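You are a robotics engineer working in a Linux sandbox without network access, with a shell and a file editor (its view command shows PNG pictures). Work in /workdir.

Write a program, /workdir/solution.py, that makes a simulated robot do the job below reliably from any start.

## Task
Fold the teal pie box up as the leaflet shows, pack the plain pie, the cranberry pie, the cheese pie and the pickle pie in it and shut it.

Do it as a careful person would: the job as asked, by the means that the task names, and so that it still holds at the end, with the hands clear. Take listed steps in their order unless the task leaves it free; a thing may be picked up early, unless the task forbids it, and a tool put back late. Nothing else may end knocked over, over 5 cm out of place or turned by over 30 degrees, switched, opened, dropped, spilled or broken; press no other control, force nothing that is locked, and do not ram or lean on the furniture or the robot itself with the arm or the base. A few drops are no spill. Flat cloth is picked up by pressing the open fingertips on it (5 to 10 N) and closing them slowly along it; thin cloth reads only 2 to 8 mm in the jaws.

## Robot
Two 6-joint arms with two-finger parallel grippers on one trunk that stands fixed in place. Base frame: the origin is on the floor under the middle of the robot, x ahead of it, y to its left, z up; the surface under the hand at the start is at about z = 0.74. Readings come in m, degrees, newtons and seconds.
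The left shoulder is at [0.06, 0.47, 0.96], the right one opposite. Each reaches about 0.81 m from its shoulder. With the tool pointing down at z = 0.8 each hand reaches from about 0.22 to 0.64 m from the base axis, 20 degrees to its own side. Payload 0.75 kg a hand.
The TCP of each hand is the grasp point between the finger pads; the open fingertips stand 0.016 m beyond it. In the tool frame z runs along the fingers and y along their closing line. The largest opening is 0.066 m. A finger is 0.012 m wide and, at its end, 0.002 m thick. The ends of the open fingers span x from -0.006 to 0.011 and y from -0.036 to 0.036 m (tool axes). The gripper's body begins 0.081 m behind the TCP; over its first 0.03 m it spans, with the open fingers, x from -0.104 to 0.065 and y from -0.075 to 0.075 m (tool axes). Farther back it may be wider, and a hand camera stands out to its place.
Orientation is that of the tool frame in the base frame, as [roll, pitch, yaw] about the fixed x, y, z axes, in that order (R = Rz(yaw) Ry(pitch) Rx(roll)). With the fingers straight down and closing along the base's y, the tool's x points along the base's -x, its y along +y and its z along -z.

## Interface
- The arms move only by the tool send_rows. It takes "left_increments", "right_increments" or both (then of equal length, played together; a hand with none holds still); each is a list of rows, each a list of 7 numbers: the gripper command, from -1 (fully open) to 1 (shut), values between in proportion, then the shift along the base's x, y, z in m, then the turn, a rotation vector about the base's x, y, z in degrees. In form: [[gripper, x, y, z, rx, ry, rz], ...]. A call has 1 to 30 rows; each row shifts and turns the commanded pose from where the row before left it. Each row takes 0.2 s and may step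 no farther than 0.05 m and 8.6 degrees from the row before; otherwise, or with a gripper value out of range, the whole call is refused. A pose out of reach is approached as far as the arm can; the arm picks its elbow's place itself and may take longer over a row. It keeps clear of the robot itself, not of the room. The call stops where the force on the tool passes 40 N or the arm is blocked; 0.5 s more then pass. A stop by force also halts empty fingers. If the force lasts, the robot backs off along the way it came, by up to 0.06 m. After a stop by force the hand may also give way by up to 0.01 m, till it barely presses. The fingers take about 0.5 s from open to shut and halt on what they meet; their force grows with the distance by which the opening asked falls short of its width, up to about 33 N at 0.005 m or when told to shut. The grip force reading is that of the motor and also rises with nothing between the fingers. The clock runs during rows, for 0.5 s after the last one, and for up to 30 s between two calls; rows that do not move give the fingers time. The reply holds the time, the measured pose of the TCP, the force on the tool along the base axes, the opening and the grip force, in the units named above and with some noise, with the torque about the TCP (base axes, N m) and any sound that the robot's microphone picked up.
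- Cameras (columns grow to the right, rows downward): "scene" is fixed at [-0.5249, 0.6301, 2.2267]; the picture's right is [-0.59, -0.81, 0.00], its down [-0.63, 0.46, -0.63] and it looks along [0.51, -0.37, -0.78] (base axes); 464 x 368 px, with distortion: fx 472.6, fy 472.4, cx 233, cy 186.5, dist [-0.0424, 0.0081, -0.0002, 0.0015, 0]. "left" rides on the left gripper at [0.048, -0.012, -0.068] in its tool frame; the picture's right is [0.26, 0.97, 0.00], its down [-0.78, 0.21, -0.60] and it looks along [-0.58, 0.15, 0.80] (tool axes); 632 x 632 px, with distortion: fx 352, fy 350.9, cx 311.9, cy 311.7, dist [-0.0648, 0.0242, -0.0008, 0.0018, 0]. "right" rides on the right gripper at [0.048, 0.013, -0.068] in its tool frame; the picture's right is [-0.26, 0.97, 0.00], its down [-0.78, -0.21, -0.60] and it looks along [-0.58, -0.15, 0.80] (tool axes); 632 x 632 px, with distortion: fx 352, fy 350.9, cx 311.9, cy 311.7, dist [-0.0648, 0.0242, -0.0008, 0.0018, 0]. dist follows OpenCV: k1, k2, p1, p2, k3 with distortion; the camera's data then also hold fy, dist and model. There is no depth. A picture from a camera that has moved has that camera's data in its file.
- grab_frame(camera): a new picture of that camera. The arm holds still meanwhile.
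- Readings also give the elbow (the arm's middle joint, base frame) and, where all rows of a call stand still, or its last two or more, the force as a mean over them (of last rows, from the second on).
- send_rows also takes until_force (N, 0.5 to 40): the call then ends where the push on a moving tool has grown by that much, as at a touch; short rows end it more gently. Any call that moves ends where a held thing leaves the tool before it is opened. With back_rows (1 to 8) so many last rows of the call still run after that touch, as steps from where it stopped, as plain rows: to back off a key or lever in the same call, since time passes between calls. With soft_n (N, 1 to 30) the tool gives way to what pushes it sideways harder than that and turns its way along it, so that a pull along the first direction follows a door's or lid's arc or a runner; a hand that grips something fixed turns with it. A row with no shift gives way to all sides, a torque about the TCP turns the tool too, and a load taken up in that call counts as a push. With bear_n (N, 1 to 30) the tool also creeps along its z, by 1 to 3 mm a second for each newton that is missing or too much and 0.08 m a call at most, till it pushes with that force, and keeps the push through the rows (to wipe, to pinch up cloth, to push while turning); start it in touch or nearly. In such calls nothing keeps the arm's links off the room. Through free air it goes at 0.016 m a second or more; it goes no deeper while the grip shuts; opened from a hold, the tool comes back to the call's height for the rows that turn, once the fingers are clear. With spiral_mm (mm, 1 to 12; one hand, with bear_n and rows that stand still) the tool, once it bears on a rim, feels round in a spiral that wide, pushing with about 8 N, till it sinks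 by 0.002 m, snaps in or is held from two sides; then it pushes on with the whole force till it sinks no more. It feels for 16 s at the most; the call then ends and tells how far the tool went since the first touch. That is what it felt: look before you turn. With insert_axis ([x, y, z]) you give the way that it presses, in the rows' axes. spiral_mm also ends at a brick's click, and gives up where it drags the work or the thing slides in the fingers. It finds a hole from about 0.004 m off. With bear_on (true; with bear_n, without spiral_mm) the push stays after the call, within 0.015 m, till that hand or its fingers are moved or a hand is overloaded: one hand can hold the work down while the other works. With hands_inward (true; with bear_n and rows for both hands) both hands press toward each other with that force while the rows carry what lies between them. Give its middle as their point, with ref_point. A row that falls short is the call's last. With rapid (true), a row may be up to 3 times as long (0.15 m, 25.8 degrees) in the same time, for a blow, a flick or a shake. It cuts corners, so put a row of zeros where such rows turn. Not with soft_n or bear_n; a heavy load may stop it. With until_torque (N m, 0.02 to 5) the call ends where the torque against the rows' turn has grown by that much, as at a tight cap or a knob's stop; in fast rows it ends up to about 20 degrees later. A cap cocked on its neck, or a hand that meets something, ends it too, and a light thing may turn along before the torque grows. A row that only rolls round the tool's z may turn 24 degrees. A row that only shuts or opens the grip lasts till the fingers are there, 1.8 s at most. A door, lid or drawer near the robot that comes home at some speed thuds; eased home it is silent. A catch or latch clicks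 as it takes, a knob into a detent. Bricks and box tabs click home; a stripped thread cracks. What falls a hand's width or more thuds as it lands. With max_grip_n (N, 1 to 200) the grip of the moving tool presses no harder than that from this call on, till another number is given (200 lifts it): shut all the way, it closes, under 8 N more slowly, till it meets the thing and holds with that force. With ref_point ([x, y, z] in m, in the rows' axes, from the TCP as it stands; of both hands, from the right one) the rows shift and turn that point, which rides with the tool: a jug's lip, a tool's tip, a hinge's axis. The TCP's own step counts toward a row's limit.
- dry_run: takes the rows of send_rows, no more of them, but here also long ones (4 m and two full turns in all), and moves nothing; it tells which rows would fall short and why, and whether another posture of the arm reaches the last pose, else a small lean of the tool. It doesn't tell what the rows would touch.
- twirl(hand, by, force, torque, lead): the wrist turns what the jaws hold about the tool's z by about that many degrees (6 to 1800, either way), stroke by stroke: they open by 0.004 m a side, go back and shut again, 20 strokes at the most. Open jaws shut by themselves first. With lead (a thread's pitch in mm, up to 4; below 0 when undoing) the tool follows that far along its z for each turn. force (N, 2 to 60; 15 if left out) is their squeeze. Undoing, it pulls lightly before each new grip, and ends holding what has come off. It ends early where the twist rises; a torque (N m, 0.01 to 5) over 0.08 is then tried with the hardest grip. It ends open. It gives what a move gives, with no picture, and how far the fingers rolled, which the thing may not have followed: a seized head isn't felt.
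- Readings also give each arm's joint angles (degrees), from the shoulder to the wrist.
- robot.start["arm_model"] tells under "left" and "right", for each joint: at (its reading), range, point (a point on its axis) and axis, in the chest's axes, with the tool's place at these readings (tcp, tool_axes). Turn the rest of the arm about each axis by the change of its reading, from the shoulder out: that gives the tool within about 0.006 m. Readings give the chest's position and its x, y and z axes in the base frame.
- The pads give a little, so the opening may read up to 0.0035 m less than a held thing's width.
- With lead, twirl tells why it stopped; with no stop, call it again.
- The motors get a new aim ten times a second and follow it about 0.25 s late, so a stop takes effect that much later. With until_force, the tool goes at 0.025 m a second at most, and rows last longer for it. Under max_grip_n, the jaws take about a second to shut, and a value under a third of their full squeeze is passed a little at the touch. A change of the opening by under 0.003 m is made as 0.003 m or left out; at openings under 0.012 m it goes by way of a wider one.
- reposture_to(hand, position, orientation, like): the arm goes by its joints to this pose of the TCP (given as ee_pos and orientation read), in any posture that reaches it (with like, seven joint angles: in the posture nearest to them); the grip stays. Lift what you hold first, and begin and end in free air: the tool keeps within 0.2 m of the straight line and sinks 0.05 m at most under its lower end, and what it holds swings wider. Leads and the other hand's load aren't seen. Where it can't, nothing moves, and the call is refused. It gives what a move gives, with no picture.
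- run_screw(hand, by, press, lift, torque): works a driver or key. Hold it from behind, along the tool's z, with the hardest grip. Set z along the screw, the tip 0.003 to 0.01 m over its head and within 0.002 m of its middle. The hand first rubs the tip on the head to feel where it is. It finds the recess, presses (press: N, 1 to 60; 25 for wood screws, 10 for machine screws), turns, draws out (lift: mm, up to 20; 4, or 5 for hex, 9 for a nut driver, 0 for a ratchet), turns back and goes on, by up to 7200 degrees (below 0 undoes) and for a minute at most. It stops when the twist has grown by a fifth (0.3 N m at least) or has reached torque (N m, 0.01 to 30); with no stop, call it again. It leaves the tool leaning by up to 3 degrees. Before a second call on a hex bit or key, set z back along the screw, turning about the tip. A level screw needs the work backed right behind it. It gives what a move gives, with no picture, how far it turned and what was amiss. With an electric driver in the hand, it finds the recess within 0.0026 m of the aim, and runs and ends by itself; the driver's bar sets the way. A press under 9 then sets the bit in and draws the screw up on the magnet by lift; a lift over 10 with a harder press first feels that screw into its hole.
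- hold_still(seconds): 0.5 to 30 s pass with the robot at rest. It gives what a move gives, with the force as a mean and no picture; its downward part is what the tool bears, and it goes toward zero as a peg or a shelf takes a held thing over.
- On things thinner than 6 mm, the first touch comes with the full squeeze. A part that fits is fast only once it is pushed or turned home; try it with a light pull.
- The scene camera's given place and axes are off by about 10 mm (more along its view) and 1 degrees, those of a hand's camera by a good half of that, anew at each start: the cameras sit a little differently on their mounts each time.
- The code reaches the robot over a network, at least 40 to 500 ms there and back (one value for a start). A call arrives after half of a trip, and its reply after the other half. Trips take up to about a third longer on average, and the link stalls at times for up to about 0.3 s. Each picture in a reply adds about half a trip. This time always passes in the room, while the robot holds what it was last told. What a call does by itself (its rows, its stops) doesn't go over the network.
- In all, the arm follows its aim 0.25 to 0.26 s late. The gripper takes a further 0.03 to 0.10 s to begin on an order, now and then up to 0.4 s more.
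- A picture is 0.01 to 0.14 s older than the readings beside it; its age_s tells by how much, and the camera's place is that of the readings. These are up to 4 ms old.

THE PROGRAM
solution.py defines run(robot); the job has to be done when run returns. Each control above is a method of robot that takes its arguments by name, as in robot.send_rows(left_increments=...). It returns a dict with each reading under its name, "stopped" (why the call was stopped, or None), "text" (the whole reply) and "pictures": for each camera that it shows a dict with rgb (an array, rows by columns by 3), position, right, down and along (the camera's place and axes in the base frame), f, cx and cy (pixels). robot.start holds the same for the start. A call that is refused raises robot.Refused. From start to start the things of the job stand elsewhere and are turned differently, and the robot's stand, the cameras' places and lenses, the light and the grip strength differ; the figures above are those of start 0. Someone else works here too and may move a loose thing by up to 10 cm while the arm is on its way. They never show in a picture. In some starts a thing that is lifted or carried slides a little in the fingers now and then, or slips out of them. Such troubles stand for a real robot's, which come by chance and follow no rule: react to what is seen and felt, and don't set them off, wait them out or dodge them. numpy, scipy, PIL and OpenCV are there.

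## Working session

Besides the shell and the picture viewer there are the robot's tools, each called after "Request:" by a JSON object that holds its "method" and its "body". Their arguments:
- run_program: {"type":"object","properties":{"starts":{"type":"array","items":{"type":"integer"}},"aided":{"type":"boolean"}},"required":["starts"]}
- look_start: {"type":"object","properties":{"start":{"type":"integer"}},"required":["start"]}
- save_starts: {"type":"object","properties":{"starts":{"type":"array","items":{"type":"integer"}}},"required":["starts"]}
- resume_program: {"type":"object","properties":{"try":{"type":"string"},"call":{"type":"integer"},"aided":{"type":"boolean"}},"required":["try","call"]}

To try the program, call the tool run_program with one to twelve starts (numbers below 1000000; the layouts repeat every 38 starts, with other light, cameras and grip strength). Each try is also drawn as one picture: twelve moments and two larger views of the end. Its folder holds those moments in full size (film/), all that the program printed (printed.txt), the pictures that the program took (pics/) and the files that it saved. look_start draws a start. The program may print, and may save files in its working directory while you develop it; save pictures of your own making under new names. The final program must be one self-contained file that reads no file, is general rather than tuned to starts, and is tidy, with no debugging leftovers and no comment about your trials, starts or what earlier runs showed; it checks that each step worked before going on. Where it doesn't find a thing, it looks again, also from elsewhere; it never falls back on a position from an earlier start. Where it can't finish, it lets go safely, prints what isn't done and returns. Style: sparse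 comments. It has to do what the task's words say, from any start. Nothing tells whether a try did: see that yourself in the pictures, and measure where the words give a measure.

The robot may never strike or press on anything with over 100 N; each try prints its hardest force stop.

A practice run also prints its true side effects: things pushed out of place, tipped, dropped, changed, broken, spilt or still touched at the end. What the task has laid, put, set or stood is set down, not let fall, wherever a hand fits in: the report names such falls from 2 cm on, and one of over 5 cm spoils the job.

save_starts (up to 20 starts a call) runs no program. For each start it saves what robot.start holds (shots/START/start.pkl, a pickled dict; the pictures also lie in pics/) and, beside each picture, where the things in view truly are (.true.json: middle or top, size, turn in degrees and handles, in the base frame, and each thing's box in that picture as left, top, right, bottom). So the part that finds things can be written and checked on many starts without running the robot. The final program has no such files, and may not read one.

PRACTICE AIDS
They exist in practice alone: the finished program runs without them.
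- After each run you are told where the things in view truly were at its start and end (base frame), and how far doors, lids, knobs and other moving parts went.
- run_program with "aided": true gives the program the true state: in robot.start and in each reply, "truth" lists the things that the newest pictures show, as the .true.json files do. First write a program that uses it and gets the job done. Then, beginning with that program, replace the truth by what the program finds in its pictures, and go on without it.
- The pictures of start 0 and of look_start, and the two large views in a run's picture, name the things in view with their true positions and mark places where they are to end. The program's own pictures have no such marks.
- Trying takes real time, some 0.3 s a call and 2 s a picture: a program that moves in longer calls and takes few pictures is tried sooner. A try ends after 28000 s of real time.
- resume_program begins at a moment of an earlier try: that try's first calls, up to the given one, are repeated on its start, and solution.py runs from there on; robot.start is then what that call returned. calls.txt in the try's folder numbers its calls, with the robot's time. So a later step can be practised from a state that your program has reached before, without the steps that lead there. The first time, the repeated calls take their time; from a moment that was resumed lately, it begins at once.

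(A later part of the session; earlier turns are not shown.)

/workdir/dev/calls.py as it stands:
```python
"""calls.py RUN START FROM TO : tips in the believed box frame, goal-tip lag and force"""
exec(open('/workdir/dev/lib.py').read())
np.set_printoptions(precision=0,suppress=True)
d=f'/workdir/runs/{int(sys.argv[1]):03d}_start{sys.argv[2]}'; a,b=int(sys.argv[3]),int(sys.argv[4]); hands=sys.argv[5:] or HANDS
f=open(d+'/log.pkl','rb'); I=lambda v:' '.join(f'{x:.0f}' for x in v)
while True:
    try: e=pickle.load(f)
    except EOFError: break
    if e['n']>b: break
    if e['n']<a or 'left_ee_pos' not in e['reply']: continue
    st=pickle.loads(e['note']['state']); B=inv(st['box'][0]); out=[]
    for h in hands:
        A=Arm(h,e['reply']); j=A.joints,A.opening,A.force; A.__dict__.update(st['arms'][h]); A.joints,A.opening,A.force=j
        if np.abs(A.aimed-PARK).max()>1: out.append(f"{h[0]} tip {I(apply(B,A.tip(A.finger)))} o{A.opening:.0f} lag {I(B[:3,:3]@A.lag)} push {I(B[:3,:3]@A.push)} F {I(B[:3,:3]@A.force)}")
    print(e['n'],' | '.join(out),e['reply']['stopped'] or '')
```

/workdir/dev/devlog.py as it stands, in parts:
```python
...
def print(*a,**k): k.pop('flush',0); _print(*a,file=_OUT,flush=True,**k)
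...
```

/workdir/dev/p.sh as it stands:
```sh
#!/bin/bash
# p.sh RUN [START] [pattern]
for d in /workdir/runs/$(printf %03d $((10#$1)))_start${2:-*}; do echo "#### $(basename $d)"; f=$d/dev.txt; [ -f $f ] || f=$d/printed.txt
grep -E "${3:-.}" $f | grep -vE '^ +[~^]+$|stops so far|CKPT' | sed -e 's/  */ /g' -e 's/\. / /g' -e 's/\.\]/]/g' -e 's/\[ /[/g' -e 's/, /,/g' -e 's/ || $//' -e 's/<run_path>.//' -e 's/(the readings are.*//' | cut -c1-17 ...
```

Request:
{"method": "run_program", "body": {"starts": [27,20,2,12,33,11], "aided": true}}

```text
start 27: the program ran to its end; ended at 1422 s after 522 calls; force stops 0; side effects: none; picture: runs/059_start27/film.png
truly, at the start (base frame, m): teal pie box middle [0.365, 0.06, 0.741], turned -12.0 degrees; plain pie middle [0.466, -0.345, 0.76], turned 100.0 degrees; teal pie box inside top [0.366, 0.062, 0.743], turned -12.0 degrees; cranberry pie middle [0.45, -0.258, 0.76], turned 140.0 degrees; cheese pie middle [0.379, -0.36, 0.76], turned -180.0 degrees; pickle pie middle [0.363, -0.274, 0.76], turned -140.0 degrees; teal pie box left front ear middle [0.235, -0.032, 0.741], turned to -0.0 degrees (shut 90.0, open 0.0); teal pie box left side middle [0.258, 0.082, 0.741], turned to 0.0 degrees (shut 90.0, open 0.0); teal pie box front wall middle [0.342, -0.052, 0.741], turned to -0.0 degrees (shut 90.0, open 0.0); teal pie box wall top middle [0.337, -0.077, 0.741], turned to 0.0 degrees (shut 90.0, open 0.0); teal pie box inner wall middle [0.332, -0.102, 0.741], turned to 0.0 degrees (shut 90.0, open 0.0); pie tray middle [0.415, -0.309, 0.744], turned 100.0 degrees; teal pie box right front ear middle [0.449, -0.076, 0.741], turned to -0.0 degrees (shut 90.0, open 0.0); teal pie box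 left back ear middle [0.281, 0.194, 0.741], turned to 0.0 degrees (shut 90.0, open 0.0); teal pie box right side middle [0.472, 0.039, 0.741], turned to 0.0 degrees (shut 90.0, open 0.0); teal pie box back wall middle [0.388, 0.172, 0.741], turned to -0.0 degrees (shut 90.0, open 0.0)
truly, at the end (base frame, m): teal pie box middle [0.349, -0.007, 0.741], turned -12.0 degrees; plain pie middle [0.466, -0.345, 0.76], turned 100.0 degrees; teal pie box inside top [0.349, -0.006, 0.743], turned -12.0 degrees; cranberry pie middle [0.45, -0.258, 0.76], turned 140.0 degrees; cheese pie middle [0.379, -0.36, 0.76], turned -180.0 degrees; pickle pie middle [0.363, -0.274, 0.76], turned -140.0 degrees; teal pie box lid flap middle [0.399, 0.239, 0.914], turned to 0.1 degrees (shut 90.0, open 0.0); teal pie box left lid wing middle [0.288, 0.194, 0.837], turned to 0.1 degrees (shut 90.0, open 0.0); pie tray middle [0.415, -0.309, 0.744], turned 100.0 degrees; teal pie box lid middle [0.385, 0.173, 0.834], turned to 14.1 degrees (shut 90.0, open 0.0); teal pie box right lid wing middle [0.46, 0.146, 0.848], turned to 99.5 degrees (shut 90.0, open 0.0)
truly, parts that move: teal pie box left front ear turns from 90 (shut) to 0 (open) degrees: -0 at the start, -42.7 to 139.1 on the way, 89.6 at the end; teal pie box left side turns from 90 (shut) to 0 (open) degrees: 0 at the start, 0 to 159.5 on the way, 89.3 at the end; teal pie box front wall turns from 90 (shut) to 0 (open) degrees: -0 at the start, -9.4 to 90.7 on the way, 89.4 at the end; teal pie box wall top turns from 90 (shut) to 0 (open) degrees: 0 at the start, -0.4 to 98.4 on the way, 81 at the end; teal pie box inner wall turns from 90 (shut) to 0 (open) degrees: 0 at the start, 0 to 100.2 on the way, 98 at the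 end; teal pie box right front ear turns from 90 (shut) to 0 (open) degrees: -0 at the start, -56.2 to 133.2 on the way, 89.6 at the end; teal pie box left back ear turns from 90 (shut) to 0 (open) degrees: 0 at the start, -74.7 to 139.2 on the way, 84.3 at the end; teal pie box right side turns from 90 (shut) to 0 (open) degrees: 0 at the start, 0 to 154.3 on the way, 88.7 at the end

start 20: the program ran to its end; ended at 561 s after 240 calls; force stops 0; side effects: none; picture: runs/059_start20/film.png
truly, at the start (base frame, m): teal pie box middle [0.405, 0.061, 0.741], turned -8.0 degrees; plain pie middle [0.414, -0.319, 0.76], turned 100.0 degrees; teal pie box inside top [0.405, 0.063, 0.743], turned -8.0 degrees; cranberry pie middle [0.399, -0.232, 0.76], turned 140.0 degrees; cheese pie middle [0.328, -0.334, 0.76], turned 180.0 degrees; pickle pie middle [0.313, -0.247, 0.76], turned -140.0 degrees; teal pie box left front ear middle [0.281, -0.04, 0.741], turned to -0.0 degrees (shut 90.0, open 0.0); teal pie box left side middle [0.297, 0.075, 0.741], turned to 0.0 degrees (shut 90.0, open 0.0); pie tray middle [0.364, -0.283, 0.744], turned 100.0 degrees; teal pie box front wall middle [0.39, -0.052, 0.741], turned to -0.0 degrees (shut 90.0, open 0.0); teal pie box wall top middle [0.386, -0.078, 0.741], turned to 0.0 degrees (shut 90.0, open 0.0); teal pie box inner wall middle [0.383, -0.103, 0.741], turned to 0.0 degrees (shut 90.0, open 0.0); teal pie box left back ear middle [0.312, 0.188, 0.741], turned to 0.0 degrees (shut 90.0, open 0.0); teal pie box right front ear middle [0.498, -0.069, 0.741], turned to -0.0 degrees (shut 90.0, open 0.0); teal pie box back wall middle [0.42, 0.174, 0.741], turned to -0.0 degrees (shut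 90.0, open 0.0); teal pie box right side middle [0.513, 0.047, 0.741], turned to 0.0 degrees (shut 90.0, open 0.0)
truly, at the end (base frame, m): teal pie box middle [0.363, 0.079, 0.742], turned 14.0 degrees; plain pie middle [0.414, -0.319, 0.76], turned 100.0 degrees; teal pie box inside top [0.363, 0.08, 0.743], turned 14.0 degrees; cranberry pie middle [0.399, -0.232, 0.76], turned 140.0 degrees; cheese pie middle [0.328, -0.334, 0.76], turned 180.0 degrees; pickle pie middle [0.313, -0.247, 0.76], turned -140.0 degrees; teal pie box lid flap middle [0.281, 0.396, 0.742], turned to 0.0 degrees (shut 90.0, open 0.0); teal pie box right lid wing middle [0.403, 0.323, 0.742], turned to 0.1 degrees (shut 90.0, open 0.0); teal pie box lid middle [0.307, 0.295, 0.741], turned to 0.0 degrees (shut 90.0, open 0.0); pie tray middle [0.364, -0.283, 0.744], turned 100.0 degrees; teal pie box right back ear middle [0.421, 0.207, 0.768], turned to 33.2 degrees (shut 90.0, open 0.0); teal pie box left lid wing middle [0.21, 0.273, 0.742], turned to 0.2 degrees (shut 90.0, open 0.0)
truly, parts that move: teal pie box left front ear turns from 90 (shut) to 0 (open) degrees: -0 at the start, -0 to -0 on the way, 0 at the end; teal pie box left side turns from 90 (shut) to 0 (open) degrees: 0 at the start, 0 to 0.2 on the way, 0.2 at the end; teal pie box front wall turns from 90 (shut) to 0 (open) degrees: -0 at the start, -0 to 0.2 on the way, 0.2 at the end; teal pie box wall top turns from 90 (shut) to 0 (open) degrees: 0 at the start, -0.2 to 0.3 on the way, 0.2 at the end; teal pie box inner wall turns from 90 (shut) to 0 (open) degrees: 0 at the start, 0 to 0.2 on the way, 0.2 at the end; teal pie box left back ear turns from 90 (shut) to 0 (open) degrees: 0 at the start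, 0 to 0 on the way, 0 at the end; teal pie box right front ear turns from 90 (shut) to 0 (open) degrees: -0 at the start, -0 to -0 on the way, 0 at the end; teal pie box back wall turns from 90 (shut) to 0 (open) degrees: -0 at the start, -0 to -0 on the way, -0 at the end

start 2: the program ran to its end; ended at 1657 s after 542 calls; force stops 0; side effects: none; picture: runs/059_start2/film.png
truly, at the start (base frame, m): teal pie box middle [0.469, 0.039, 0.741], turned 8.0 degrees; plain pie middle [0.446, -0.243, 0.76], turned 157.0 degrees; teal pie box inside top [0.469, 0.041, 0.743], turned 8.0 degrees; cranberry pie middle [0.365, -0.209, 0.76], turned -163.0 degrees; cheese pie middle [0.411, -0.324, 0.76], turned -123.0 degrees; pickle pie middle [0.33, -0.29, 0.76], turned -83.0 degrees; teal pie box left side middle [0.361, 0.023, 0.741], turned to 0.0 degrees (shut 90.0, open 0.0); teal pie box left back ear middle [0.345, 0.136, 0.741], turned to 0.0 degrees (shut 90.0, open 0.0); teal pie box back wall middle [0.452, 0.152, 0.741], turned to -0.0 degrees (shut 90.0, open 0.0); teal pie box left front ear middle [0.378, -0.092, 0.741], turned to -0.0 degrees (shut 90.0, open 0.0); teal pie box left lid wing middle [0.338, 0.249, 0.741], turned to 0.0 degrees (shut 90.0, open 0.0); teal pie box front wall middle [0.486, -0.074, 0.741], turned to -0.0 degrees (shut 90.0, open 0.0); teal pie box lid middle [0.437, 0.26, 0.741], turned to 0.0 degrees (shut 90.0, open 0.0); teal pie box wall top middle [0.49, -0.099, 0.741], turned to 0.0 degrees (shut 90.0, open 0.0); teal pie box right side middle [0.577, 0.055, 0.741], turned to 0.0 degrees (shut 90.0, open 0.0); pie tray middle [0.388, -0.266, 0.744], turned 157.0 degrees
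truly, at the end (base frame, m): teal pie box middle [0.402, 0.002, 0.741], turned -10.0 degrees; plain pie middle [0.446, -0.243, 0.76], turned 157.0 degrees; teal pie box inside top [0.402, 0.004, 0.743], turned -10.0 degrees; cranberry pie middle [0.365, -0.209, 0.76], turned -163.0 degrees; cheese pie middle [0.411, -0.324, 0.76], turned -123.0 degrees; pickle pie middle [0.33, -0.29, 0.76], turned -83.0 degrees; teal pie box lid flap middle [0.445, 0.238, 0.924], turned to 0.2 degrees (shut 90.0, open 0.0); teal pie box left lid wing middle [0.336, 0.197, 0.842], turned to 0.2 degrees (shut 90.0, open 0.0); teal pie box lid middle [0.434, 0.178, 0.839], turned to 15.8 degrees (shut 90.0, open 0.0); pie tray middle [0.388, -0.266, 0.744], turned 157.0 degrees; teal pie box right lid wing middle [0.532, 0.162, 0.842], turned to 0.2 degrees (shut 90.0, open 0.0)
truly, parts that move: teal pie box left side turns from 90 (shut) to 0 (open) degrees: 0 at the start, 0 to 154.5 on the way, 90.1 at the end; teal pie box left back ear turns from 90 (shut) to 0 (open) degrees: 0 at the start, -58.8 to 139.9 on the way, 85.7 at the end; teal pie box back wall turns from 90 (shut) to 0 (open) degrees: -0 at the start, -5.4 to 90.6 on the way, 38.2 at the end; teal pie box left front ear turns from 90 (shut) to 0 (open) degrees: -0 at the start, -58.9 to 138.8 on the way, 87.3 at the end; teal pie box left lid wing turns from 90 (shut) to 0 (open) degrees: 0 at the start, 0 to 0.2 on the way, 0.2 at the end; teal pie box front wall turns from 90 (shut) to 0 (open) degrees: -0 at the start, -0.1 to 90.7 on the way, 51.1 at the end; teal pie box lid turns from 90 (shut) to 0 (open) degrees: 0 at the start, -0.2 to 43.2 on the way, 15.8 at the end; teal pie box wall top turns from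 90 (shut) to 0 (open) degrees: 0 at the start, -0.1 to 98.4 on the way, 52 at the end

start 12: the program ran to its end; ended at 1548 s after 555 calls; force stops 4, the hardest at 40 N; side effects: none; picture: runs/059_start12/film.png
truly, at the start (base frame, m): teal pie box middle [0.431, 0.066, 0.741], turned 9.0 degrees; plain pie middle [0.34, -0.254, 0.76], turned -92.0 degrees; teal pie box inside top [0.43, 0.067, 0.743], turned 9.0 degrees; cranberry pie middle [0.337, -0.342, 0.76], turned -52.0 degrees; cheese pie middle [0.428, -0.257, 0.76], turned -12.0 degrees; pickle pie middle [0.425, -0.345, 0.76], turned 28.0 degrees; teal pie box left side middle [0.323, 0.049, 0.741], turned to 0.0 degrees (shut 90.0, open 0.0); pie tray middle [0.383, -0.299, 0.744], turned -92.0 degrees; teal pie box left front ear middle [0.341, -0.067, 0.741], turned to -0.0 degrees (shut 90.0, open 0.0); teal pie box left back ear middle [0.305, 0.161, 0.741], turned to 0.0 degrees (shut 90.0, open 0.0); teal pie box front wall middle [0.448, -0.047, 0.741], turned to -0.0 degrees (shut 90.0, open 0.0); teal pie box wall top middle [0.453, -0.073, 0.741], turned to -0.0 degrees (shut 90.0, open 0.0); teal pie box inner wall middle [0.456, -0.098, 0.741], turned to 0.0 degrees (shut 90.0, open 0.0); teal pie box back wall middle [0.413, 0.179, 0.741], turned to -0.0 degrees (shut 90.0, open 0.0); teal pie box right side middle [0.538, 0.083, 0.741], turned to 0.0 degrees (shut 90.0, open 0.0); teal pie box right front ear middle [0.557, -0.033, 0.741], turned to -0.0 degrees (shut 90.0, open 0.0)
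truly, at the end (base frame, m): teal pie box middle [0.383, 0.048, 0.742], turned 12.0 degrees; plain pie middle [0.34, -0.254, 0.76], turned -92.0 degrees; teal pie box inside top [0.382, 0.049, 0.743], turned 12.0 degrees; cranberry pie middle [0.337, -0.342, 0.76], turned -52.0 degrees; cheese pie middle [0.428, -0.257, 0.76], turned -12.0 degrees; pickle pie middle [0.425, -0.345, 0.76], turned 28.0 degrees; teal pie box lid flap middle [0.317, 0.369, 0.742], turned to 0.0 degrees (shut 90.0, open 0.0); pie tray middle [0.383, -0.299, 0.744], turned -92.0 degrees; teal pie box right lid wing middle [0.435, 0.289, 0.742], turned to 0.2 degrees (shut 90.0, open 0.0); teal pie box lid middle [0.338, 0.266, 0.741], turned to 0.0 degrees (shut 90.0, open 0.0); teal pie box left lid wing middle [0.24, 0.249, 0.742], turned to 0.1 degrees (shut 90.0, open 0.0)
truly, parts that move: teal pie box left side turns from 90 (shut) to 0 (open) degrees: 0 at the start, 0 to 148.7 on the way, 89.2 at the end; teal pie box left front ear turns from 90 (shut) to 0 (open) degrees: -0 at the start, -37.7 to 140.6 on the way, 86.7 at the end; teal pie box left back ear turns from 90 (shut) to 0 (open) degrees: 0 at the start, -37.6 to 26.1 on the way, -19 at the end; teal pie box front wall turns from 90 (shut) to 0 (open) degrees: -0 at the start, -0 to 90.7 on the way, 52.4 at the end; teal pie box wall top turns from 90 (shut) to 0 (open) degrees: -0 at the start, -0.3 to 98.8 on the way, 57.7 at the end; teal pie box inner wall turns from 90 (shut) to 0 (open) degrees: 0 at the start, -0.4 to 108.2 on the way, 63 at the end; teal pie box back wall turns from 90 (shut) to 0 (open) degrees: -0 at the start, -2.4 to 0.4 on the way, -0 at the end; teal pie box right side turns from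 90 (shut) to 0 (open) degrees: 0 at the start, 0 to 157.3 on the way, 90.6 at the end

start 33: the program ran to its end; ended at 1543 s after 577 calls; force stops 0; side effects: none; picture: runs/059_start33/film.png
truly, at the start (base frame, m): teal pie box middle [0.369, 0.134, 0.741], turned -17.0 degrees; plain pie middle [0.377, -0.301, 0.76], turned 136.0 degrees; teal pie box inside top [0.37, 0.135, 0.743], turned -17.0 degrees; cranberry pie middle [0.314, -0.24, 0.76], turned 175.0 degrees; cheese pie middle [0.316, -0.364, 0.76], turned -144.0 degrees; pickle pie middle [0.253, -0.303, 0.76], turned -105.0 degrees; teal pie box inner wall middle [0.321, -0.024, 0.741], turned to 0.0 degrees (shut 90.0, open 0.0); teal pie box wall top middle [0.328, 0.0, 0.741], turned to -0.0 degrees (shut 90.0, open 0.0); teal pie box front wall middle [0.336, 0.025, 0.741], turned to -0.0 degrees (shut 90.0, open 0.0); teal pie box left front ear middle [0.231, 0.054, 0.741], turned to -0.0 degrees (shut 90.0, open 0.0); teal pie box right front ear middle [0.439, -0.01, 0.741], turned to -0.0 degrees (shut 90.0, open 0.0); pie tray middle [0.315, -0.302, 0.744], turned 136.0 degrees; teal pie box left side middle [0.265, 0.166, 0.741], turned to 0.0 degrees (shut 90.0, open 0.0); teal pie box right side middle [0.474, 0.102, 0.741], turned to 0.0 degrees (shut 90.0, open 0.0); teal pie box back wall middle [0.403, 0.243, 0.741], turned to -0.0 degrees (shut 90.0, open 0.0); teal pie box left back ear middle [0.298, 0.274, 0.741], turned to 0.0 degrees (shut 90.0, open 0.0)
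truly, at the end (base frame, m): teal pie box middle [0.357, 0.046, 0.741], turned -4.0 degrees; plain pie middle [0.377, -0.301, 0.76], turned 136.0 degrees; teal pie box inside top [0.357, 0.048, 0.743], turned -4.0 degrees; cranberry pie middle [0.314, -0.24, 0.76], turned 175.0 degrees; cheese pie middle [0.316, -0.364, 0.76], turned -144.0 degrees; pickle pie middle [0.253, -0.303, 0.76], turned -105.0 degrees; teal pie box lid flap middle [0.38, 0.373, 0.742], turned to -0.0 degrees (shut 90.0, open 0.0); pie tray middle [0.315, -0.302, 0.744], turned 136.0 degrees; teal pie box left lid wing middle [0.274, 0.279, 0.742], turned to 0.1 degrees (shut 90.0, open 0.0); teal pie box lid middle [0.373, 0.269, 0.742], turned to 0.0 degrees (shut 90.0, open 0.0); teal pie box right lid wing middle [0.472, 0.265, 0.742], turned to 0.1 degrees (shut 90.0, open 0.0)
truly, parts that move: teal pie box inner wall turns from 90 (shut) to 0 (open) degrees: 0 at the start, -1.3 to 108.2 on the way, 63.1 at the end; teal pie box wall top turns from 90 (shut) to 0 (open) degrees: -0 at the start, -0.1 to 98.4 on the way, 57.3 at the end; teal pie box front wall turns from 90 (shut) to 0 (open) degrees: -0 at the start, -2.2 to 90.8 on the way, 41.2 at the end; teal pie box left front ear turns from 90 (shut) to 0 (open) degrees: -0 at the start, -74.7 to 132.7 on the way, 83.4 at the end; teal pie box right front ear turns from 90 (shut) to 0 (open) degrees: -0 at the start, -76.9 to 134.9 on the way, 87.2 at the end; teal pie box left side turns from 90 (shut) to 0 (open) degrees: 0 at the start, 0 to 159.4 on the way, 87.3 at the end; teal pie box right side turns from 90 (shut) to 0 (open) degrees: 0 at the start, 0 to 160.1 on the way, 90.7 at the end; teal pie box back wall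 turns from 90 (shut) to 0 (open) degrees: -0 at the start, -2.6 to 0.4 on the way, 0 at the end

start 11: the program ran to its end; ended at 1777 s after 597 calls; force stops 0; side effects: none; picture: runs/059_start11/film.png
truly, at the start (base frame, m): teal pie box middle [0.319, 0.141, 0.741], turned 11.0 degrees; plain pie middle [0.401, -0.197, 0.76], turned 144.0 degrees; teal pie box inside top [0.319, 0.142, 0.743], turned 11.0 degrees; cranberry pie middle [0.329, -0.145, 0.76], turned -176.0 degrees; cheese pie middle [0.35, -0.268, 0.76], turned -136.0 degrees; teal pie box front wall middle [0.341, 0.028, 0.741], turned to -0.0 degrees (shut 90.0, open 0.0); teal pie box wall top middle [0.346, 0.003, 0.741], turned to 0.0 degrees (shut 90.0, open 0.0); teal pie box inner wall middle [0.351, -0.022, 0.741], turned to 0.0 degrees (shut 90.0, open 0.0); teal pie box right front ear middle [0.448, 0.047, 0.741], turned to -0.0 degrees (shut 90.0, open 0.0); teal pie box left front ear middle [0.234, 0.005, 0.741], turned to -0.0 degrees (shut 90.0, open 0.0); teal pie box right side middle [0.426, 0.161, 0.741], turned to 0.0 degrees (shut 90.0, open 0.0); teal pie box left side middle [0.212, 0.12, 0.741], turned to 0.0 degrees (shut 90.0, open 0.0); teal pie box back wall middle [0.298, 0.253, 0.741], turned to -0.0 degrees (shut 90.0, open 0.0); teal pie box right back ear middle [0.405, 0.273, 0.741], turned to 0.0 degrees (shut 90.0, open 0.0); teal pie box left back ear middle [0.191, 0.231, 0.741], turned to 0.0 degrees (shut 90.0, open 0.0); pie tray middle [0.339, -0.207, 0.744], turned 144.0 degrees
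truly, at the end (base frame, m): teal pie box middle [0.381, 0.071, 0.741], turned 1.0 degrees; plain pie middle [0.401, -0.197, 0.76], turned 144.0 degrees; teal pie box inside top [0.381, 0.073, 0.743], turned 1.0 degrees; cranberry pie middle [0.329, -0.145, 0.76], turned -176.0 degrees; cheese pie middle [0.35, -0.268, 0.76], turned -136.0 degrees; pickle pie middle [0.278, -0.217, 0.76], turned -96.0 degrees; teal pie box lid flap middle [0.379, 0.282, 0.933], turned to 57.9 degrees (shut 90.0, open 0.0); teal pie box lid middle [0.379, 0.243, 0.844], turned to 17.6 degrees (shut 90.0, open 0.0); teal pie box left lid wing middle [0.299, 0.229, 0.856], turned to 94.1 degrees (shut 90.0, open 0.0); teal pie box right lid wing middle [0.459, 0.231, 0.855], turned to 97.5 degrees (shut 90.0, open 0.0)
truly, parts that move: teal pie box front wall turns from 90 (shut) to 0 (open) degrees: -0 at the start, -4.9 to 91.4 on the way, 41.5 at the end; teal pie box wall top turns from 90 (shut) to 0 (open) degrees: 0 at the start, -0.2 to 98.6 on the way, 55.8 at the end; teal pie box inner wall turns from 90 (shut) to 0 (open) degrees: 0 at the start, -1.3 to 108.2 on the way, 62.6 at the end; teal pie box right front ear turns from 90 (shut) to 0 (open) degrees: -0 at the start, -78.7 to 129.8 on the way, 83.9 at the end; teal pie box left front ear turns from 90 (shut) to 0 (open) degrees: -0 at the start, -68.5 to 142.2 on the way, 84.3 at the end; teal pie box right side turns from 90 (shut) to 0 (open) degrees: 0 at the start, 0 to 160.7 on the way, 87.7 at the end; teal pie box left side turns from 90 (shut) to 0 (open) degrees: 0 at the start, 0 to 157.6 on the way, 84.8 at the end; teal pie box back wall turns from 90 (shut) to 0 (open) degrees: -0 at the start,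 -0 to 90.6 on the way, 40.1 at the end
```

```bash
cd /workdir; dev/p.sh 59 27
```

```text
#### 059_start27
47 == the side+ wall is not up
47 PLAN 1.56 r+1 at [120,-119,21] z [-28,38,-88] y [96,9,-26] ease 16 hold [-25,-110]
63 drive True lag [3.6 0.6 -2.7] side+=34 fear+=33 box=365,60,-12
68 SEE r [366,60] -12 side+=14/13 fear+=14/14 bear+=0/0 || box=365,61,-12
68 PLAN 2.21 r-1 at [121,-63,26] z [-31,48,-82] y [-91,10,40] ease 9 hold [-43,-51]
90 peak side+=99 fear+=13 box=364,61,-12 lag [-37.6 2.6 -24.1]
98 SEE r [363,61] -12 side+=90/90 fear+=-26/-26 bear+=-25/-26 || inner=1 box=363,61,-12
98 == the side- wall is not up
98 SLIDE 2 to [415,40] -8
110 SEE l [413,46] -8 || box=413,44,-8
110 PLAN 1.87 l+1 at [-119,-108,20] z [20,-30,-93] y [-98,-3,-20] ease 16 hold [2,-115]
125 drive False lag [-22.3 -5.2 -13.7] side-=59 fear-=49
128 SEE l [416,43] -8 side-=28/28 fear-=24/23 bear-=-0/0
128 PLAN 1.94 r+1 at [-116,56,33] z [37,43,-82] y [-90,-3,-43] ease 15 hold [11,83]
151 peak side-=151 bear-=-44 lag [12.4 -4.9 -7.4]
155 SEE r [418,44] -8 side-=95/96 fear-=-43/-43 bear-=-38/-43! || box=415,45,-8
155 == the fear+ ear is not in
155 PLAN 1.21 r+1 at [98,-129,33] z [-7,23,-97] y [97,24,-1] ease 16 hold [-2,90]
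167 peak fear+=132 inner=0 box=415,46,-8 lag [-4.4 2.7 -0.9]
171 SEE r [414,45] -8 fear+=80/78 || side+=87
171 == the fear- ear is not in
171 PLAN 1.01 r-1 at [-107,-107,38] z [5,11,-99] y [100,3,5] ease 13 hold [-2,90]
176 peak side-=92 fear-=138 box=414,46,-8 lag [3.2 -1.6 -0.3]
180 SEE r [415,47] -7 fear-=82/82 || side-=89
180 == the front wall is not locked
180 PLAN 0.94 r-1 at [4,-175,22] z [-7,23,-97] y [8,97,23] ease 26 hold [3,27]
186 moved r [-4 -1.4] -0.0 
197 drive True lag [11.7 -12.8 -1 ] box=414,47,-8
204 SEE r [414,47] -7 front=-1/-0 ridge=0/0 inner=0/0 bear+=0/-26! bear-=-0/-43!
204 PLAN 0.74 r-1 at [4,-175,20] z [-7,23,-97] y [8,97,23] ease 26 hold [3,27]
217 drive True lag [12.6 -14.7 -0.4] front=1 ridge=1 inner=1 box=413,47,-8
224 SEE r [414,47] -7 front=-1/1 ridge=1/1 inner=1/1 bear+=0/-26! bear-=-0/-43!
224 PLAN 0.67 r-1 at [4,-175,22] z [-7,23,-97] y [8,97,23] ease 26 hold [3,27]
237 drive True lag [5.3 -7.9 2.6] front=19 ridge=53 inner=13
244 SEE r [413,49] -7 front=5/4 ridge=10/24! inner=12/0! bear+=0/-26! bear-=-0/-43! || box=413,48,-8
244 PLAN 0.83 r-1 at [7,-170,37] z [-13,45,-88] y [7,89,45] ease 23 hold [0,33]
264 peak side-=87 side+=83 fear-=89 fear+=89 front=84 ridge=38 inner=5 lag [0.8 -2.8 -1.6]
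272 SEE r [414,48] -7 front=48/47 ridge=8/25! inner=17/2! bear+=0/-26! bear-=-0/-43! || fear-=84 fear+=80
272 PLAN 0.90 r-1 at [-3,-174,69] z [0,37,-93] y [0,-93,-37] ease 15 hold [1,56]
294 ! stopped in row 2 (right hand): the held thing left the tool; the commanded pose is now the measured one
299 ! stopped in row 2 (right hand): the held thing left the tool; the commanded pose is now the measured one
300 ! heard: click,click
310 SEE r [413,49] -8 front=90/89 ridge=96/81! inner=93/98! fear+=82/90! bear+=-0/-26! fear-=83/90! bear-=-0/-43! || side-=90 side+=90 fear-=90 fear+=90
310 == the bear+ ear is not in
310 PLAN 1.26 l-1 at [82,138,33] z [-13,-20,-97] y [-98,18,10] ease 17 hold [0,-23]
323 peak side+=89 box=414,49,-8 lag [1.3 3.9 1.8]
328 SEE l [414,51] -8 ridge=96/81! inner=93/98! fear+=82/90! bear+=-26/-26 bear-=-0/-43! || box=414,48,-8
328 PLAN 0.96 l-1 at [100,127,32] z [-13,-20,-97] y [-98,18,10] ease 11 hold [0,-23]
333 peak bear+=138 lag [-2.1 -0.8 -0.2]
337 SEE l [414,50] -8 ridge=96/81! inner=93/98! fear+=82/90! bear+=81/82 bear-=-0/-43! || box=413,48,-8
337 == the bear- ear is not in
337 PLAN 1.20 l+1 at [-79,129,34] z [7,-10,-99] y [-98,18,-9] ease 19 hold [1,-26]
347 peak box=413,47,-8 lag [3.6 4.2 1.1]
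351 SEE l [417,49] -7 ridge=96/81! inner=93/98! bear-=-42/-43
351 PLAN 1.66 l+1 at [-110,109,31] z [0,-24,-97] y [-100,-2,1] ease 16 hold [0,-23]
360 peak bear-=139 lag [0.6 0.8 1.5]
364 SEE l [414,48] -8 ridge=96/81! inner=93/98! bear-=82/82 || box=412,47,-8
364 == the back wall is not up
364 PLAN 0.80 l+1 at [1,335,20] z [-13,-20,-97] y [8,97,-21] ease 34 hold [0,0]
372 moved l [-0.3 4.3] 0.0 box=412,46,-8
383 drive True lag [-0.4 2.2 -1.6] lid=43 flap=3 box=412,45,-8
387 SEE l [414,48] -8 ridge=96/81! inner=93/98! back=1/0 lid=9/10 flap=0/1 fear-=83/90! || box=411,45,-8
387 PLAN 1.34 l+0 at [-1,332,44] z [26,-78,-57] y [0,59,-81] ease 23 hold [-1,-16]
395 moved r [-1 -4.5] 0.1 box=411,44,-8
402 peak side-=89 bear-=90 bear+=90 back=91 lid=27 flap=-13 box=411,43,-8 lag [2.3 1.6 0.5]
408 SEE l [414,45] -8 ridge=96/81! inner=93/98! back=43/43 lid=14/14 flap=-0/0 || bear-=86 bear+=85
408 == the lid's wing+ is not folded in
408 SLIDE 2 to [355,40] 0
408 SLIDE 1 to [355,40] 0
419 SEE r [361,46] -10 ridge=97/81! fear+=84/90! || bear-=85 bear+=84 back=39 box=361,45,-11
419 PLAN 1.49 l+0 at [111,218,156] z [-42,-53,-73] y [0,81,-59] ease 8 hold [1,4]
426 moved l [-1.5 4.7] -0.5 box=362,45,-11
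430 peak bear-=84 back=35 lid=18 wing+=122 box=361,45,-11 lag [-0.5 0.1 0.6]
436 SEE l [363,47] -11 ridge=97/81! back=37/36 lid=15/nan fear+=84/90! wing+=71/nan
436 PLAN 0.75 l+0 at [87,219,151] z [-32,-83,-45] y [-77,51,-39] ease 10 hold [1,4]
442 peak bear-=85 back=38 lid=14 wing+=159 box=361,44,-11 lag [-0.8 0.8 0.3]
448 SEE l [363,46] -10 ridge=97/81! back=36/37 lid=15/nan fear+=84/90! wing+=100/nan
448 == the lid's wing- is not folded in
448 SLIDE 2 to [355,0] 8
448 SLIDE 1 to [355,0] 8
460 SEE l [353,-2] -11 ridge=98/81! fear+=84/90! || bear-=84 back=36 box=353,-3,-11
460 SLIDE 2 to [340,0] 0
460 SLIDE 1 to [340,0] 0
460 RECOVER Astray: no way to reach the carton
466 SEE r [355,-2] -10 ridge=98/81! back=38/36 lid=13/14 fear+=84/90! wing-=-0/nan || wing+=100
466 SLIDE 2 to [355,0] 8
466 SLIDE 2 to [370,60] 8
466 SLIDE 1 to [355,0] 8
466 SLIDE 1 to [370,60] 8
482 SEE l [366,54] -11 fear+=84/90! || box=365,53,-11
482 SLIDE 2 to [355,0] 8
482 SLIDE 1 to [355,0] 8
493 SEE l [351,-7] -11 ridge=100/81! || box=349,-7,-12
493 SLIDE 2 to [340,0] 0
493 SLIDE 1 to [340,0] 0
493 RECOVER Astray: no way to reach the carton
498 SEE r [352,-7] -11 ridge=100/81! back=35/36 lid=15/14 wing-=-0/0
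498 SLIDE 2 to [340,0] 0
498 SLIDE 1 to [340,0] 0
498 RECOVER Astray: no way to reach the carton
503 SEE r [352,-7] -11 ridge=100/81! back=34/36 lid=16/14 wing-=-1/0
503 SLIDE 2 to [340,0] 0
503 SLIDE 1 to [340,0] 0
503 RECOVER Astray: no way to reach the carton
508 SEE r [352,-6] -11 ridge=100/81! back=36/36 lid=14/14 wing-=0/0
508 SLIDE 2 to [340,0] 0
508 SLIDE 1 to [340,0] 0
508 RECOVER Astray: no way to reach the carton
513 SEE r [352,-7] -11 ridge=100/81! back=35/36 lid=16/14 wing-=-0/0
513 SLIDE 2 to [340,0] 0
513 SLIDE 1 to [340,0] 0
513 RECOVER Astray: no way to reach the carton
518 SEE r [353,-7] -11 ridge=100/81! back=34/36 lid=16/14 wing-=-0/0
518 FAILED folding the wings Trouble("the lid's wing- is not folded in")
522 END lid=14 wing+=100 box=349,-7,-12 real 1725
```

```bash
cd /workdir; cat > dev/p.py <<'EOF'
"""p.py RUN [START] [FROM [TO]] : compact log"""
import sys,glob,re,os
a=sys.argv[1:]+['*','0','99999'][len(sys.argv)-2:]
for d in sorted(glob.glob(f'/workdir/runs/{int(a[0]):03d}_start{a[1]}')):
    print('####',os.path.basename(d)); seen={}; last=''
    for l in open(d+'/dev.txt'):
        l=l.rstrip(); m=re.match(r'(\d+) ',l)
        if re.search('CKPT|stops so far|^ +[~^]+$',l): continue
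        def f(m):
            k,v=m[1],m[2]; e,t=(float(x) for x in v.split('/')); o=seen.get(k); seen[k]=(e,t)
            return '' if o and abs(o[0]-e)<5 and abs(o[1]-t)<5 else m[0]
        if ' SEE ' in l: l=re.sub(r' ([a-z]+[+-]?)=(-?\d+/-?\d+)!',f,l)
        if m and not int(a[2])<=int(m[1])<=int(a[3]): continue
        l=re.sub(r'  +',' ',l).replace(', ',',').replace('. ',' ').replace('.]',']').replace('[ ','[').replace('<run_path>.','')
        l=re.sub(r'\(the readings.*|; the commanded.*| \|\| *$| ease \d+','',l); l=re.sub(r'(lag )\[(.*?)\]',lambda m:'lag '+','.join(str(round(float(x))) for x in m[2].split()),l)
        if 'PLAN' in l and not os.environ.get('V'): l=re.sub(r' z \[.*?\] y \[.*?\]','',l)
        if l.split(' ',1)[-1]!=last: print(l[:160])
        last=l.split(' ',1)[-1]
EOF
python3 dev/p.py 59 20; python3 dev/p.py 59 11
```

```text
#### 059_start20
53 == the side+ wall is not up
53 SLIDE 2 to [355,60] 24
66 SEE l [391,77] 6 || box=384,78,6
66 SLIDE 2 to [355,60] 24
77 SEE l [385,73] 9 || box=379,76,9
77 PLAN 2.24 l-1 at [120,116,21] hold [-28,83]
91 drive False lag 40,22,6 side+=1 box=378,76,9
95 SEE l [384,74] 9 side+=1/1 fear+=0/nan bear+=-0/-0 || box=378,75,9
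95 PLAN 1.03 l-1 at [120,116,22] hold [-28,83]
104 drive False lag 41,26,5 side+=0 box=378,74,9
110 SEE l [383,72] 9 side+=0/0 fear+=1/nan bear+=-0/-0
110 PLAN 1.04 l-1 at [120,116,22] hold [-28,83]
119 drive False lag 44,33,0 side+=1
127 SEE l [383,73] 9 side+=1/1 fear+=1/nan bear+=-0/-0
127 PLAN 1.03 l-1 at [120,116,22] hold [-28,83]
136 drive False lag 47,28,6 side+=0 bear+=4
140 SEE l [384,73] 9 side+=0/0 fear+=0/nan bear+=4/4
140 PLAN 0.99 l-1 at [120,116,24] hold [-28,83]
155 drive True lag 4,0,-2 side+=31 bear+=62 box=377,74,9
159 SEE l [383,73] 10 side+=13/13 fear+=1/nan bear+=34/33
159 PLAN 1.84 l+1 at [121,63,26] hold [-41,42]
183 peak side+=94 box=374,74,11 lag -31,-7,-15
191 SEE l [377,74] 11 side+=55/55 fear+=0/nan bear+=33/33 || box=371,75,11
191 PLAN 0.97 l-1 at [103,68,49] hold [-41,42]
208 peak side+=94 box=369,76,12 lag -33,-6,-15
216 SEE l [372,77] 13 side+=56/55 fear+=-0/nan bear+=32/33 || box=366,78,13
216 PLAN 0.96 l-1 at [103,68,49] hold [-41,42]
229 RECOVER Astray: the holding hand slipped
236 SEE l [369,78] 15 side+=56/55 fear+=0/0 bear+=33/33 || box=363,79,14
236 FAILED folding up the sides Trouble('the side+ wall is not up')
240 END bear+=33 box=363,79,14 real 671
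#### 059_start11
45 == the side+ wall is not up
45 PLAN 1.56 l+1 at [121,-112,24] hold [-28,-110]
61 drive True lag 2,-1,-2 side+=36 fear+=31 box=319,140,11
64 SEE l [314,138] 12 side+=14/14 fear+=13/13 bear+=0/0
64 PLAN 1.47 l-1 at [121,5,25] hold [-41,-31]
71 moved l [-0.7 4.2] -0.3
86 peak side+=159 fear+=-72 bear-=1 bear+=-72 ridge=1 inner=1 box=317,140,12 lag -11,-1,-9
94 SEE l [311,138] 13 side+=96/96 fear+=-49/-45 bear+=-43/-45 || box=316,139,12
94 == the side- wall is not up
94 SLIDE 2 to [370,160] 16
99 moved l [3.7 1.8] 0.3
107 SEE l [360,157] 15 || ridge=0 inner=0 box=363,157,14
107 PLAN 1.92 r-1 at [-118,-113,20] hold [28,-110]
123 drive True lag -1,-3,-1 side-=37 fear-=32 box=364,156,15
126 SEE r [361,155] 16 fear+=-0/-45! bear+=0/-45! side-=16/15 fear-=14/13 bear-=1/1
126 SLIDE 2 to [430,100] 16
138 SEE l [416,109] 15 || box=419,112,14
138 PLAN 2.24 r-1 at [-119,-6,25] hold [43,50]
161 peak side-=148 fear-=-34 bear-=-34 box=420,113,14 lag 1,0,0
165 SEE r [420,113] 15 side-=93/94 fear-=-38/-38 bear-=-36/-38 || box=420,112,14
165 == the fear+ ear is not in
165 SLIDE 2 to [340,160] -8
177 SEE l [366,141] 3 || side-=82 fear-=-36 box=372,141,2
177 SLIDE 2 to [340,140] 0
189 SEE l [344,137] 1 || box=347,138,0
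189 PLAN 1.72 r-1 at [77,-128,34] hold [3,91]
198 peak lag -5,0,-1
207 SEE r [343,137] 2 fear+=-48/nan
207 PLAN 2.00 r-1 at [111,-103,36] hold [3,91]
213 peak side+=90 fear+=128 lag -5,4,0
217 SEE r [343,136] 2 fear+=77/76
217 == the fear- ear is not in
217 SLIDE 2 to [370,140] 16
224 moved l [1 4.2] -0.6
232 SEE l [358,139] 9 || box=363,139,9
232 PLAN 1.77 r+1 at [-109,-112,29] hold [1,88]
241 peak side-=86 fear-=140 lag 2,-1,-1
246 SEE r [359,139] 10 fear-=85/84 || side-=84
246 == the front wall is not locked
246 PLAN 0.89 r-1 at [3,-175,23] hold [2,34]
262 drive False lag 20,-24,-1 ridge=18 inner=-1
268 SEE r [361,138] 9 front=2/0 ridge=13/18! inner=3/-1 || box=363,138,8
268 PLAN 0.90 r-1 at [2,-173,28] hold [3,31]
286 peak side+=84 fear-=89 fear+=89 front=85 ridge=33 inner=6 lag 1,-4,-3
295 SEE r [361,138] 9 front=48/47 inner=7/2! || fear-=84 fear+=81 box=364,138,8
295 SLIDE 2 to [370,60] 8
308 SEE l [369,76] 6 || fear+=80 front=43 ridge=19 inner=1 box=371,76,6
308 PLAN 0.96 r+1 at [3,-183,60] hold [2,52]
328 ! stopped in row 2 (right hand): the held thing left the tool
340 SEE r [372,74] 8 front=52/52 ridge=72/56! inner=10/27! fear+=80/88! || side-=90 side+=90 fear-=87 fear+=88 box=375,73,6
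340 PLAN 0.98 r-1 at [-3,-127,79] hold [5,52]
364 SEE r [373,73] 8 front=52/52 || box=376,73,7
364 PLAN 0.69 r-1 at [-3,-127,79] hold [5,52]
397 SEE r [371,73] 8 front=90/90 ridge=97/70! inner=93/107! || fear+=90 box=376,73,6
397 == the bear+ ear is not in
397 PLAN 1.06 l-1 at [83,139,34] hold [0,-23]
410 peak inner=106 box=375,72,6 lag -4,1,-2
417 SEE l [372,72] 7 front=95/90! bear+=-45/-45
417 PLAN 0.67 l-1 at [111,114,34] hold [0,-23]
422 peak bear+=140 inner=105 lag -1,0,0
426 SEE l [371,72] 7 bear+=84/84 || front=89
426 == the bear- ear is not in
426 SLIDE 2 to [385,40] 0
441 SEE l [387,44] 2 front=99/41! ridge=97/57! inner=93/64! || fear-=86 fear+=87 front=41 ridge=57 inner=64 box=389,44,1
441 SLIDE 2 to [370,80] 0
455 SEE l [379,73] 1 || inner=63 box=382,73,1
455 PLAN 1.89 l+1 at [-106,119,33] hold [0,-26]
466 peak side-=92 fear-=88 bear-=136 box=382,72,1 lag 1,1,0
470 SEE l [378,74] 2 fear-=90/85! bear-=80/80 || side-=88 fear-=85 box=381,72,1
470 == the back wall is not up
470 PLAN 0.83 l+1 at [31,337,24] hold [0,0]
490 drive True lag 0,4,-4 flap=3 box=382,71,1
494 SEE l [381,74] 2 back=3/-0 lid=8/nan flap=2/1
494 PLAN 1.04 l+0 at [-1,332,48] hold [0,2]
500 moved r [-2.8 -4.5] 0.2 box=381,70,1
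507 peak side-=86 side+=89 fear-=84 fear+=85 bear-=90 bear+=90 back=91 flap=-1 box=382,70,0 lag 5,4,0
515 SEE l [380,72] 1 back=43/43 lid=18/nan flap=1/-0 || bear-=82 bear+=85
515 == the lid's wing+ is not folded in
515 PLAN 0.80 l+0 at [111,200,168] hold [0,2]
525 peak side+=88 bear+=84 back=39 lid=21 wing+=121 lag 0,-3,2
530 SEE l [378,70] 1 back=39/40 lid=19/nan wing+=70/nan || bear-=81 ridge=56
530 PLAN 0.51 l+0 at [87,204,161] hold [0,2]
534 ! stopped in row 28 (left hand): the held thing left the tool
535 ! stopped in row 4 (left hand): the held thing left the tool
538 peak side-=85 fear+=84 back=41 lid=17 wing+=162 box=381,71,1 lag -3,-3,2
546 SEE l [377,69] 2 back=41/42 lid=16/nan wing+=97/nan || box=380,71,1
546 == the lid's wing- is not folded in
546 PLAN 0.90 l+0 at [-114,208,159] hold [0,2]
553 peak back=44 lid=15 wing-=123 lag 0,4,-2
558 SEE l [377,73] 2 back=41/42 lid=17/nan wing-=70/nan || bear-=80
558 PLAN 1.18 l+0 at [-82,200,169] hold [0,2]
564 ! stopped in row 26 (left hand): the held thing left the tool
565 ! stopped in row 4 (left hand): the held thing left the tool
566 ! stopped in row 6 (left hand): the held thing left the tool
568 peak back=39 lid=21 wing-=162 box=381,71,1 lag 1,-1,1
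574 SEE l [378,72] 2 back=39/40 lid=18/nan wing-=94/nan
574 == the lid's flap is not folded in
574 PLAN 0.43 l+0 at [-1,239,205] hold [0,2]
584 peak back=36 lid=24 wing+=98 flap=103 lag 0,3,-3
592 SEE l [379,72] 2 back=39/40 lid=19/nan flap=58/nan || front=42
593 FAILED packing the pies Astray('no way to reach the carton')
597 END lid=18 wing-=94 wing+=98 flap=58 box=381,71,1 real 2280
```

```bash
cd /workdir; sed -i 's/^    print(e\[.n.\],. | ..join(out),e\[.reply.\]\[.stopped.\] or ..)/    print(e["n"]," | ".join(out),(e["reply"]["stopped"] or "")[:60])/' dev/calls.py; sed -i 's/ o{A.opening:.0f} lag/ o{A.opening:.0f} xz{A.T[2,0]*100:.0f},{A.T[2,1]*100:.0f} lag/' dev/calls.py; python3 dev/calls.py 59 20 56 90;
```

```text
56 l tip -0 182 50 o66 xz16,0 lag -1 1 -1 push 0 0 0 F 0 -1 -0 | r tip 2 -111 49 o66 xz-31,-1 lag 2 1 0 push 0 0 0 F 3 6 -3 
58 l tip -2 184 4 o66 xz16,0 lag 1 -0 -1 push 0 0 -12 F 0 -1 17 | r tip 5 -111 49 o66 xz-31,-0 lag 2 0 0 push 0 0 0 F 2 4 -2 
59 l tip -2 184 4 o66 xz16,0 lag 1 -0 -1 push 0 0 -12 F 2 1 16 | r tip 2 -112 6 o65 xz-31,-0 lag 2 1 -2 push 0 0 -12 F 1 1 19 
60 l tip -147 152 5 o66 xz16,-0 lag -0 -2 -1 push -4 -1 -12 F 8 -0 6 | r tip -1 -98 6 o66 xz-31,0 lag 7 -3 -2 push 1 3 -12 F -7 -9 18 
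61 l tip -152 149 4 o66 xz15,-0 lag 0 -2 -1 push -4 -1 -12 F 8 -0 6 | r tip -1 -97 6 o66 xz-31,0 lag 7 -2 -2 push 1 3 -12 F -7 -9 18 
62 l tip -153 149 4 o66 xz16,-0 lag 1 -2 -1 push -4 -1 -12 F 2 6 9 | r tip -0 -97 6 o66 xz-30,1 lag 12 -4 -2 push 1 3 -12 F -9 -11 19 
63 l tip -153 149 4 o66 xz16,-0 lag 1 -3 -1 push -4 -1 -12 F -1 7 17 | r tip -0 -96 6 o66 xz-30,1 lag 16 -6 -2 push 1 3 -12 F -10 -12 19 
64 l tip -154 149 49 o66 xz16,-0 lag 1 0 0 push 0 0 0 F -0 -0 -4 | r tip -2 -95 52 o66 xz-31,1 lag 2 -1 -1 push 0 0 0 F 1 0 -4 
65 l tip -19 132 153 o66 xz-46,10 lag 0 -0 1 push 0 0 0 F 0 -6 -1 | r tip -0 -103 52 o66 xz-31,1 lag 0 -1 -1 push 0 0 0 F 2 1 -1 
67 l tip 1 185 51 o66 xz31,0 lag -0 -0 -2 push 0 0 0 F -2 4 1 | r tip -7 -111 53 o66 xz-31,0 lag 0 -1 -2 push 0 0 0 F 1 0 -0 
68 l tip 1 185 51 o66 xz31,0 lag -1 -0 -2 push 0 0 0 F 1 0 -0 | r tip 1 -107 50 o66 xz-31,-1 lag 1 -0 -1 push 0 0 0 F -5 -2 1 
70 l tip 1 185 5 o66 xz31,0 lag -0 -1 -1 push 0 0 -12 F 3 -2 17 | r tip 2 -110 51 o66 xz-31,-0 lag 1 -0 -1 push 0 0 0 F 2 2 -1 
71 l tip 1 185 5 o66 xz31,0 lag -0 -1 -1 push 0 0 -12 F 2 -1 18 | r tip -1 -109 6 o66 xz-31,-0 lag 2 1 -2 push 0 0 -12 F -1 -2 18 
72 l tip -99 159 6 o66 xz30,-0 lag 6 2 -1 push -3 -1 -12 F 4 -1 3 | r tip -4 -120 6 o65 xz-30,0 lag 2 3 -2 push -1 -3 -12 F -6 -5 18 
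73 l tip -99 159 5 o66 xz30,-0 lag 10 3 -1 push -3 -1 -12 F -3 5 17 | r tip -3 -120 6 o64 xz-29,1 lag 3 5 -2 push -1 -3 -12 F -10 -8 21 
74 l tip -98 159 5 o65 xz31,-0 lag 13 4 -1 push -3 -1 -12 F -6 6 20 | r tip -3 -120 6 o64 xz-29,2 lag 3 7 -2 push -1 -3 -12 F -13 -10 23 
75 l tip -100 159 51 o66 xz30,-1 lag 1 0 -1 push 0 0 0 F -0 1 -4 | r tip -3 -120 53 o66 xz-29,1 lag -0 1 -1 push 0 0 0 F 1 0 -4 
76 l tip 53 140 137 o66 xz-42,-39 lag 1 -1 1 push 0 0 0 F 4 -4 -1 | r tip 0 -111 53 o66 xz-29,1 lag -0 1 -2 push 0 0 0 F -2 -0 -0 
78 l tip 102 110 55 o44 xz20,19 lag 0 -0 -1 push 0 0 0 F -5 2 1 | r tip -4 -115 54 o66 xz-29,1 lag -0 0 -3 push 0 0 0 F -1 1 -1 
79 l tip 120 113 39 o44 xz4,23 lag -0 -1 -1 push 0 0 0 F -4 3 2 | r tip -3 -115 54 o66 xz-29,1 lag -1 0 -3 push 0 0 0 F -1 -1 -0 
80 l tip 120 113 39 o44 xz4,23 lag -0 -1 -1 push 0 0 0 F -0 1 -1 | r tip -10 42 50 o66 xz31,40 lag 1 -1 -2 push 0 0 0 F -5 -6 1 
81 l tip 120 113 40 o44 xz4,23 lag -0 -0 -2 push 0 0 0 F -0 1 -0 | r tip -22 95 54 o66 xz60,1 lag -1 -2 -3 push 0 0 0 F -2 -4 2 
82 l tip 120 112 40 o44 xz4,23 lag -1 -0 -2 push 0 0 0 F 0 0 -0 | r tip -24 93 50 o66 xz59,-0 lag 1 0 1 push 0 0 0 F -4 -6 2 
84 l tip 119 110 40 o44 xz4,23 lag -0 -0 -2 push 0 0 0 F -0 -0 -0 | r tip -24 93 7 o66 xz58,1 lag 1 1 -1 push 0 0 -22 F 8 12 22 
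86 l tip 136 111 2 o43 xz4,24 lag 0 -0 -1 push 0 0 -3 F 5 -3 12 | r tip -23 91 7 o66 xz58,1 lag 1 1 -1 push 0 0 -22 F 10 12 22 
87 l tip 130 112 2 o44 xz4,24 lag -0 -1 -1 push -1 -0 -2 F 7 -4 -3 | r tip -23 91 7 o66 xz58,1 lag 1 1 -1 push 0 0 -22 F 7 11 24 
88 l tip 129 112 2 o47 xz4,25 lag 2 -1 -2 push -12 -0 -2 F 16 -2 2 | r tip -24 91 7 o66 xz58,1 lag 1 1 -2 push 6 0 -22 F -1 11 20 
89 l tip 128 112 10 o48 xz4,25 lag 3 -1 -1 push -12 0 -0 F 16 -1 -2 | r tip -24 92 7 o66 xz58,1 lag 2 1 -1 push 6 -0 -22 F -4 4 21 
90 l tip 87 88 9 o44 xz4,30 lag 40 22 6 push -12 0 -1 F 6 -6 -3 | r tip -24 91 7 o66 xz58,1 lag 1 1 -1 push 6 -0 -22 F -3 6 19 
```

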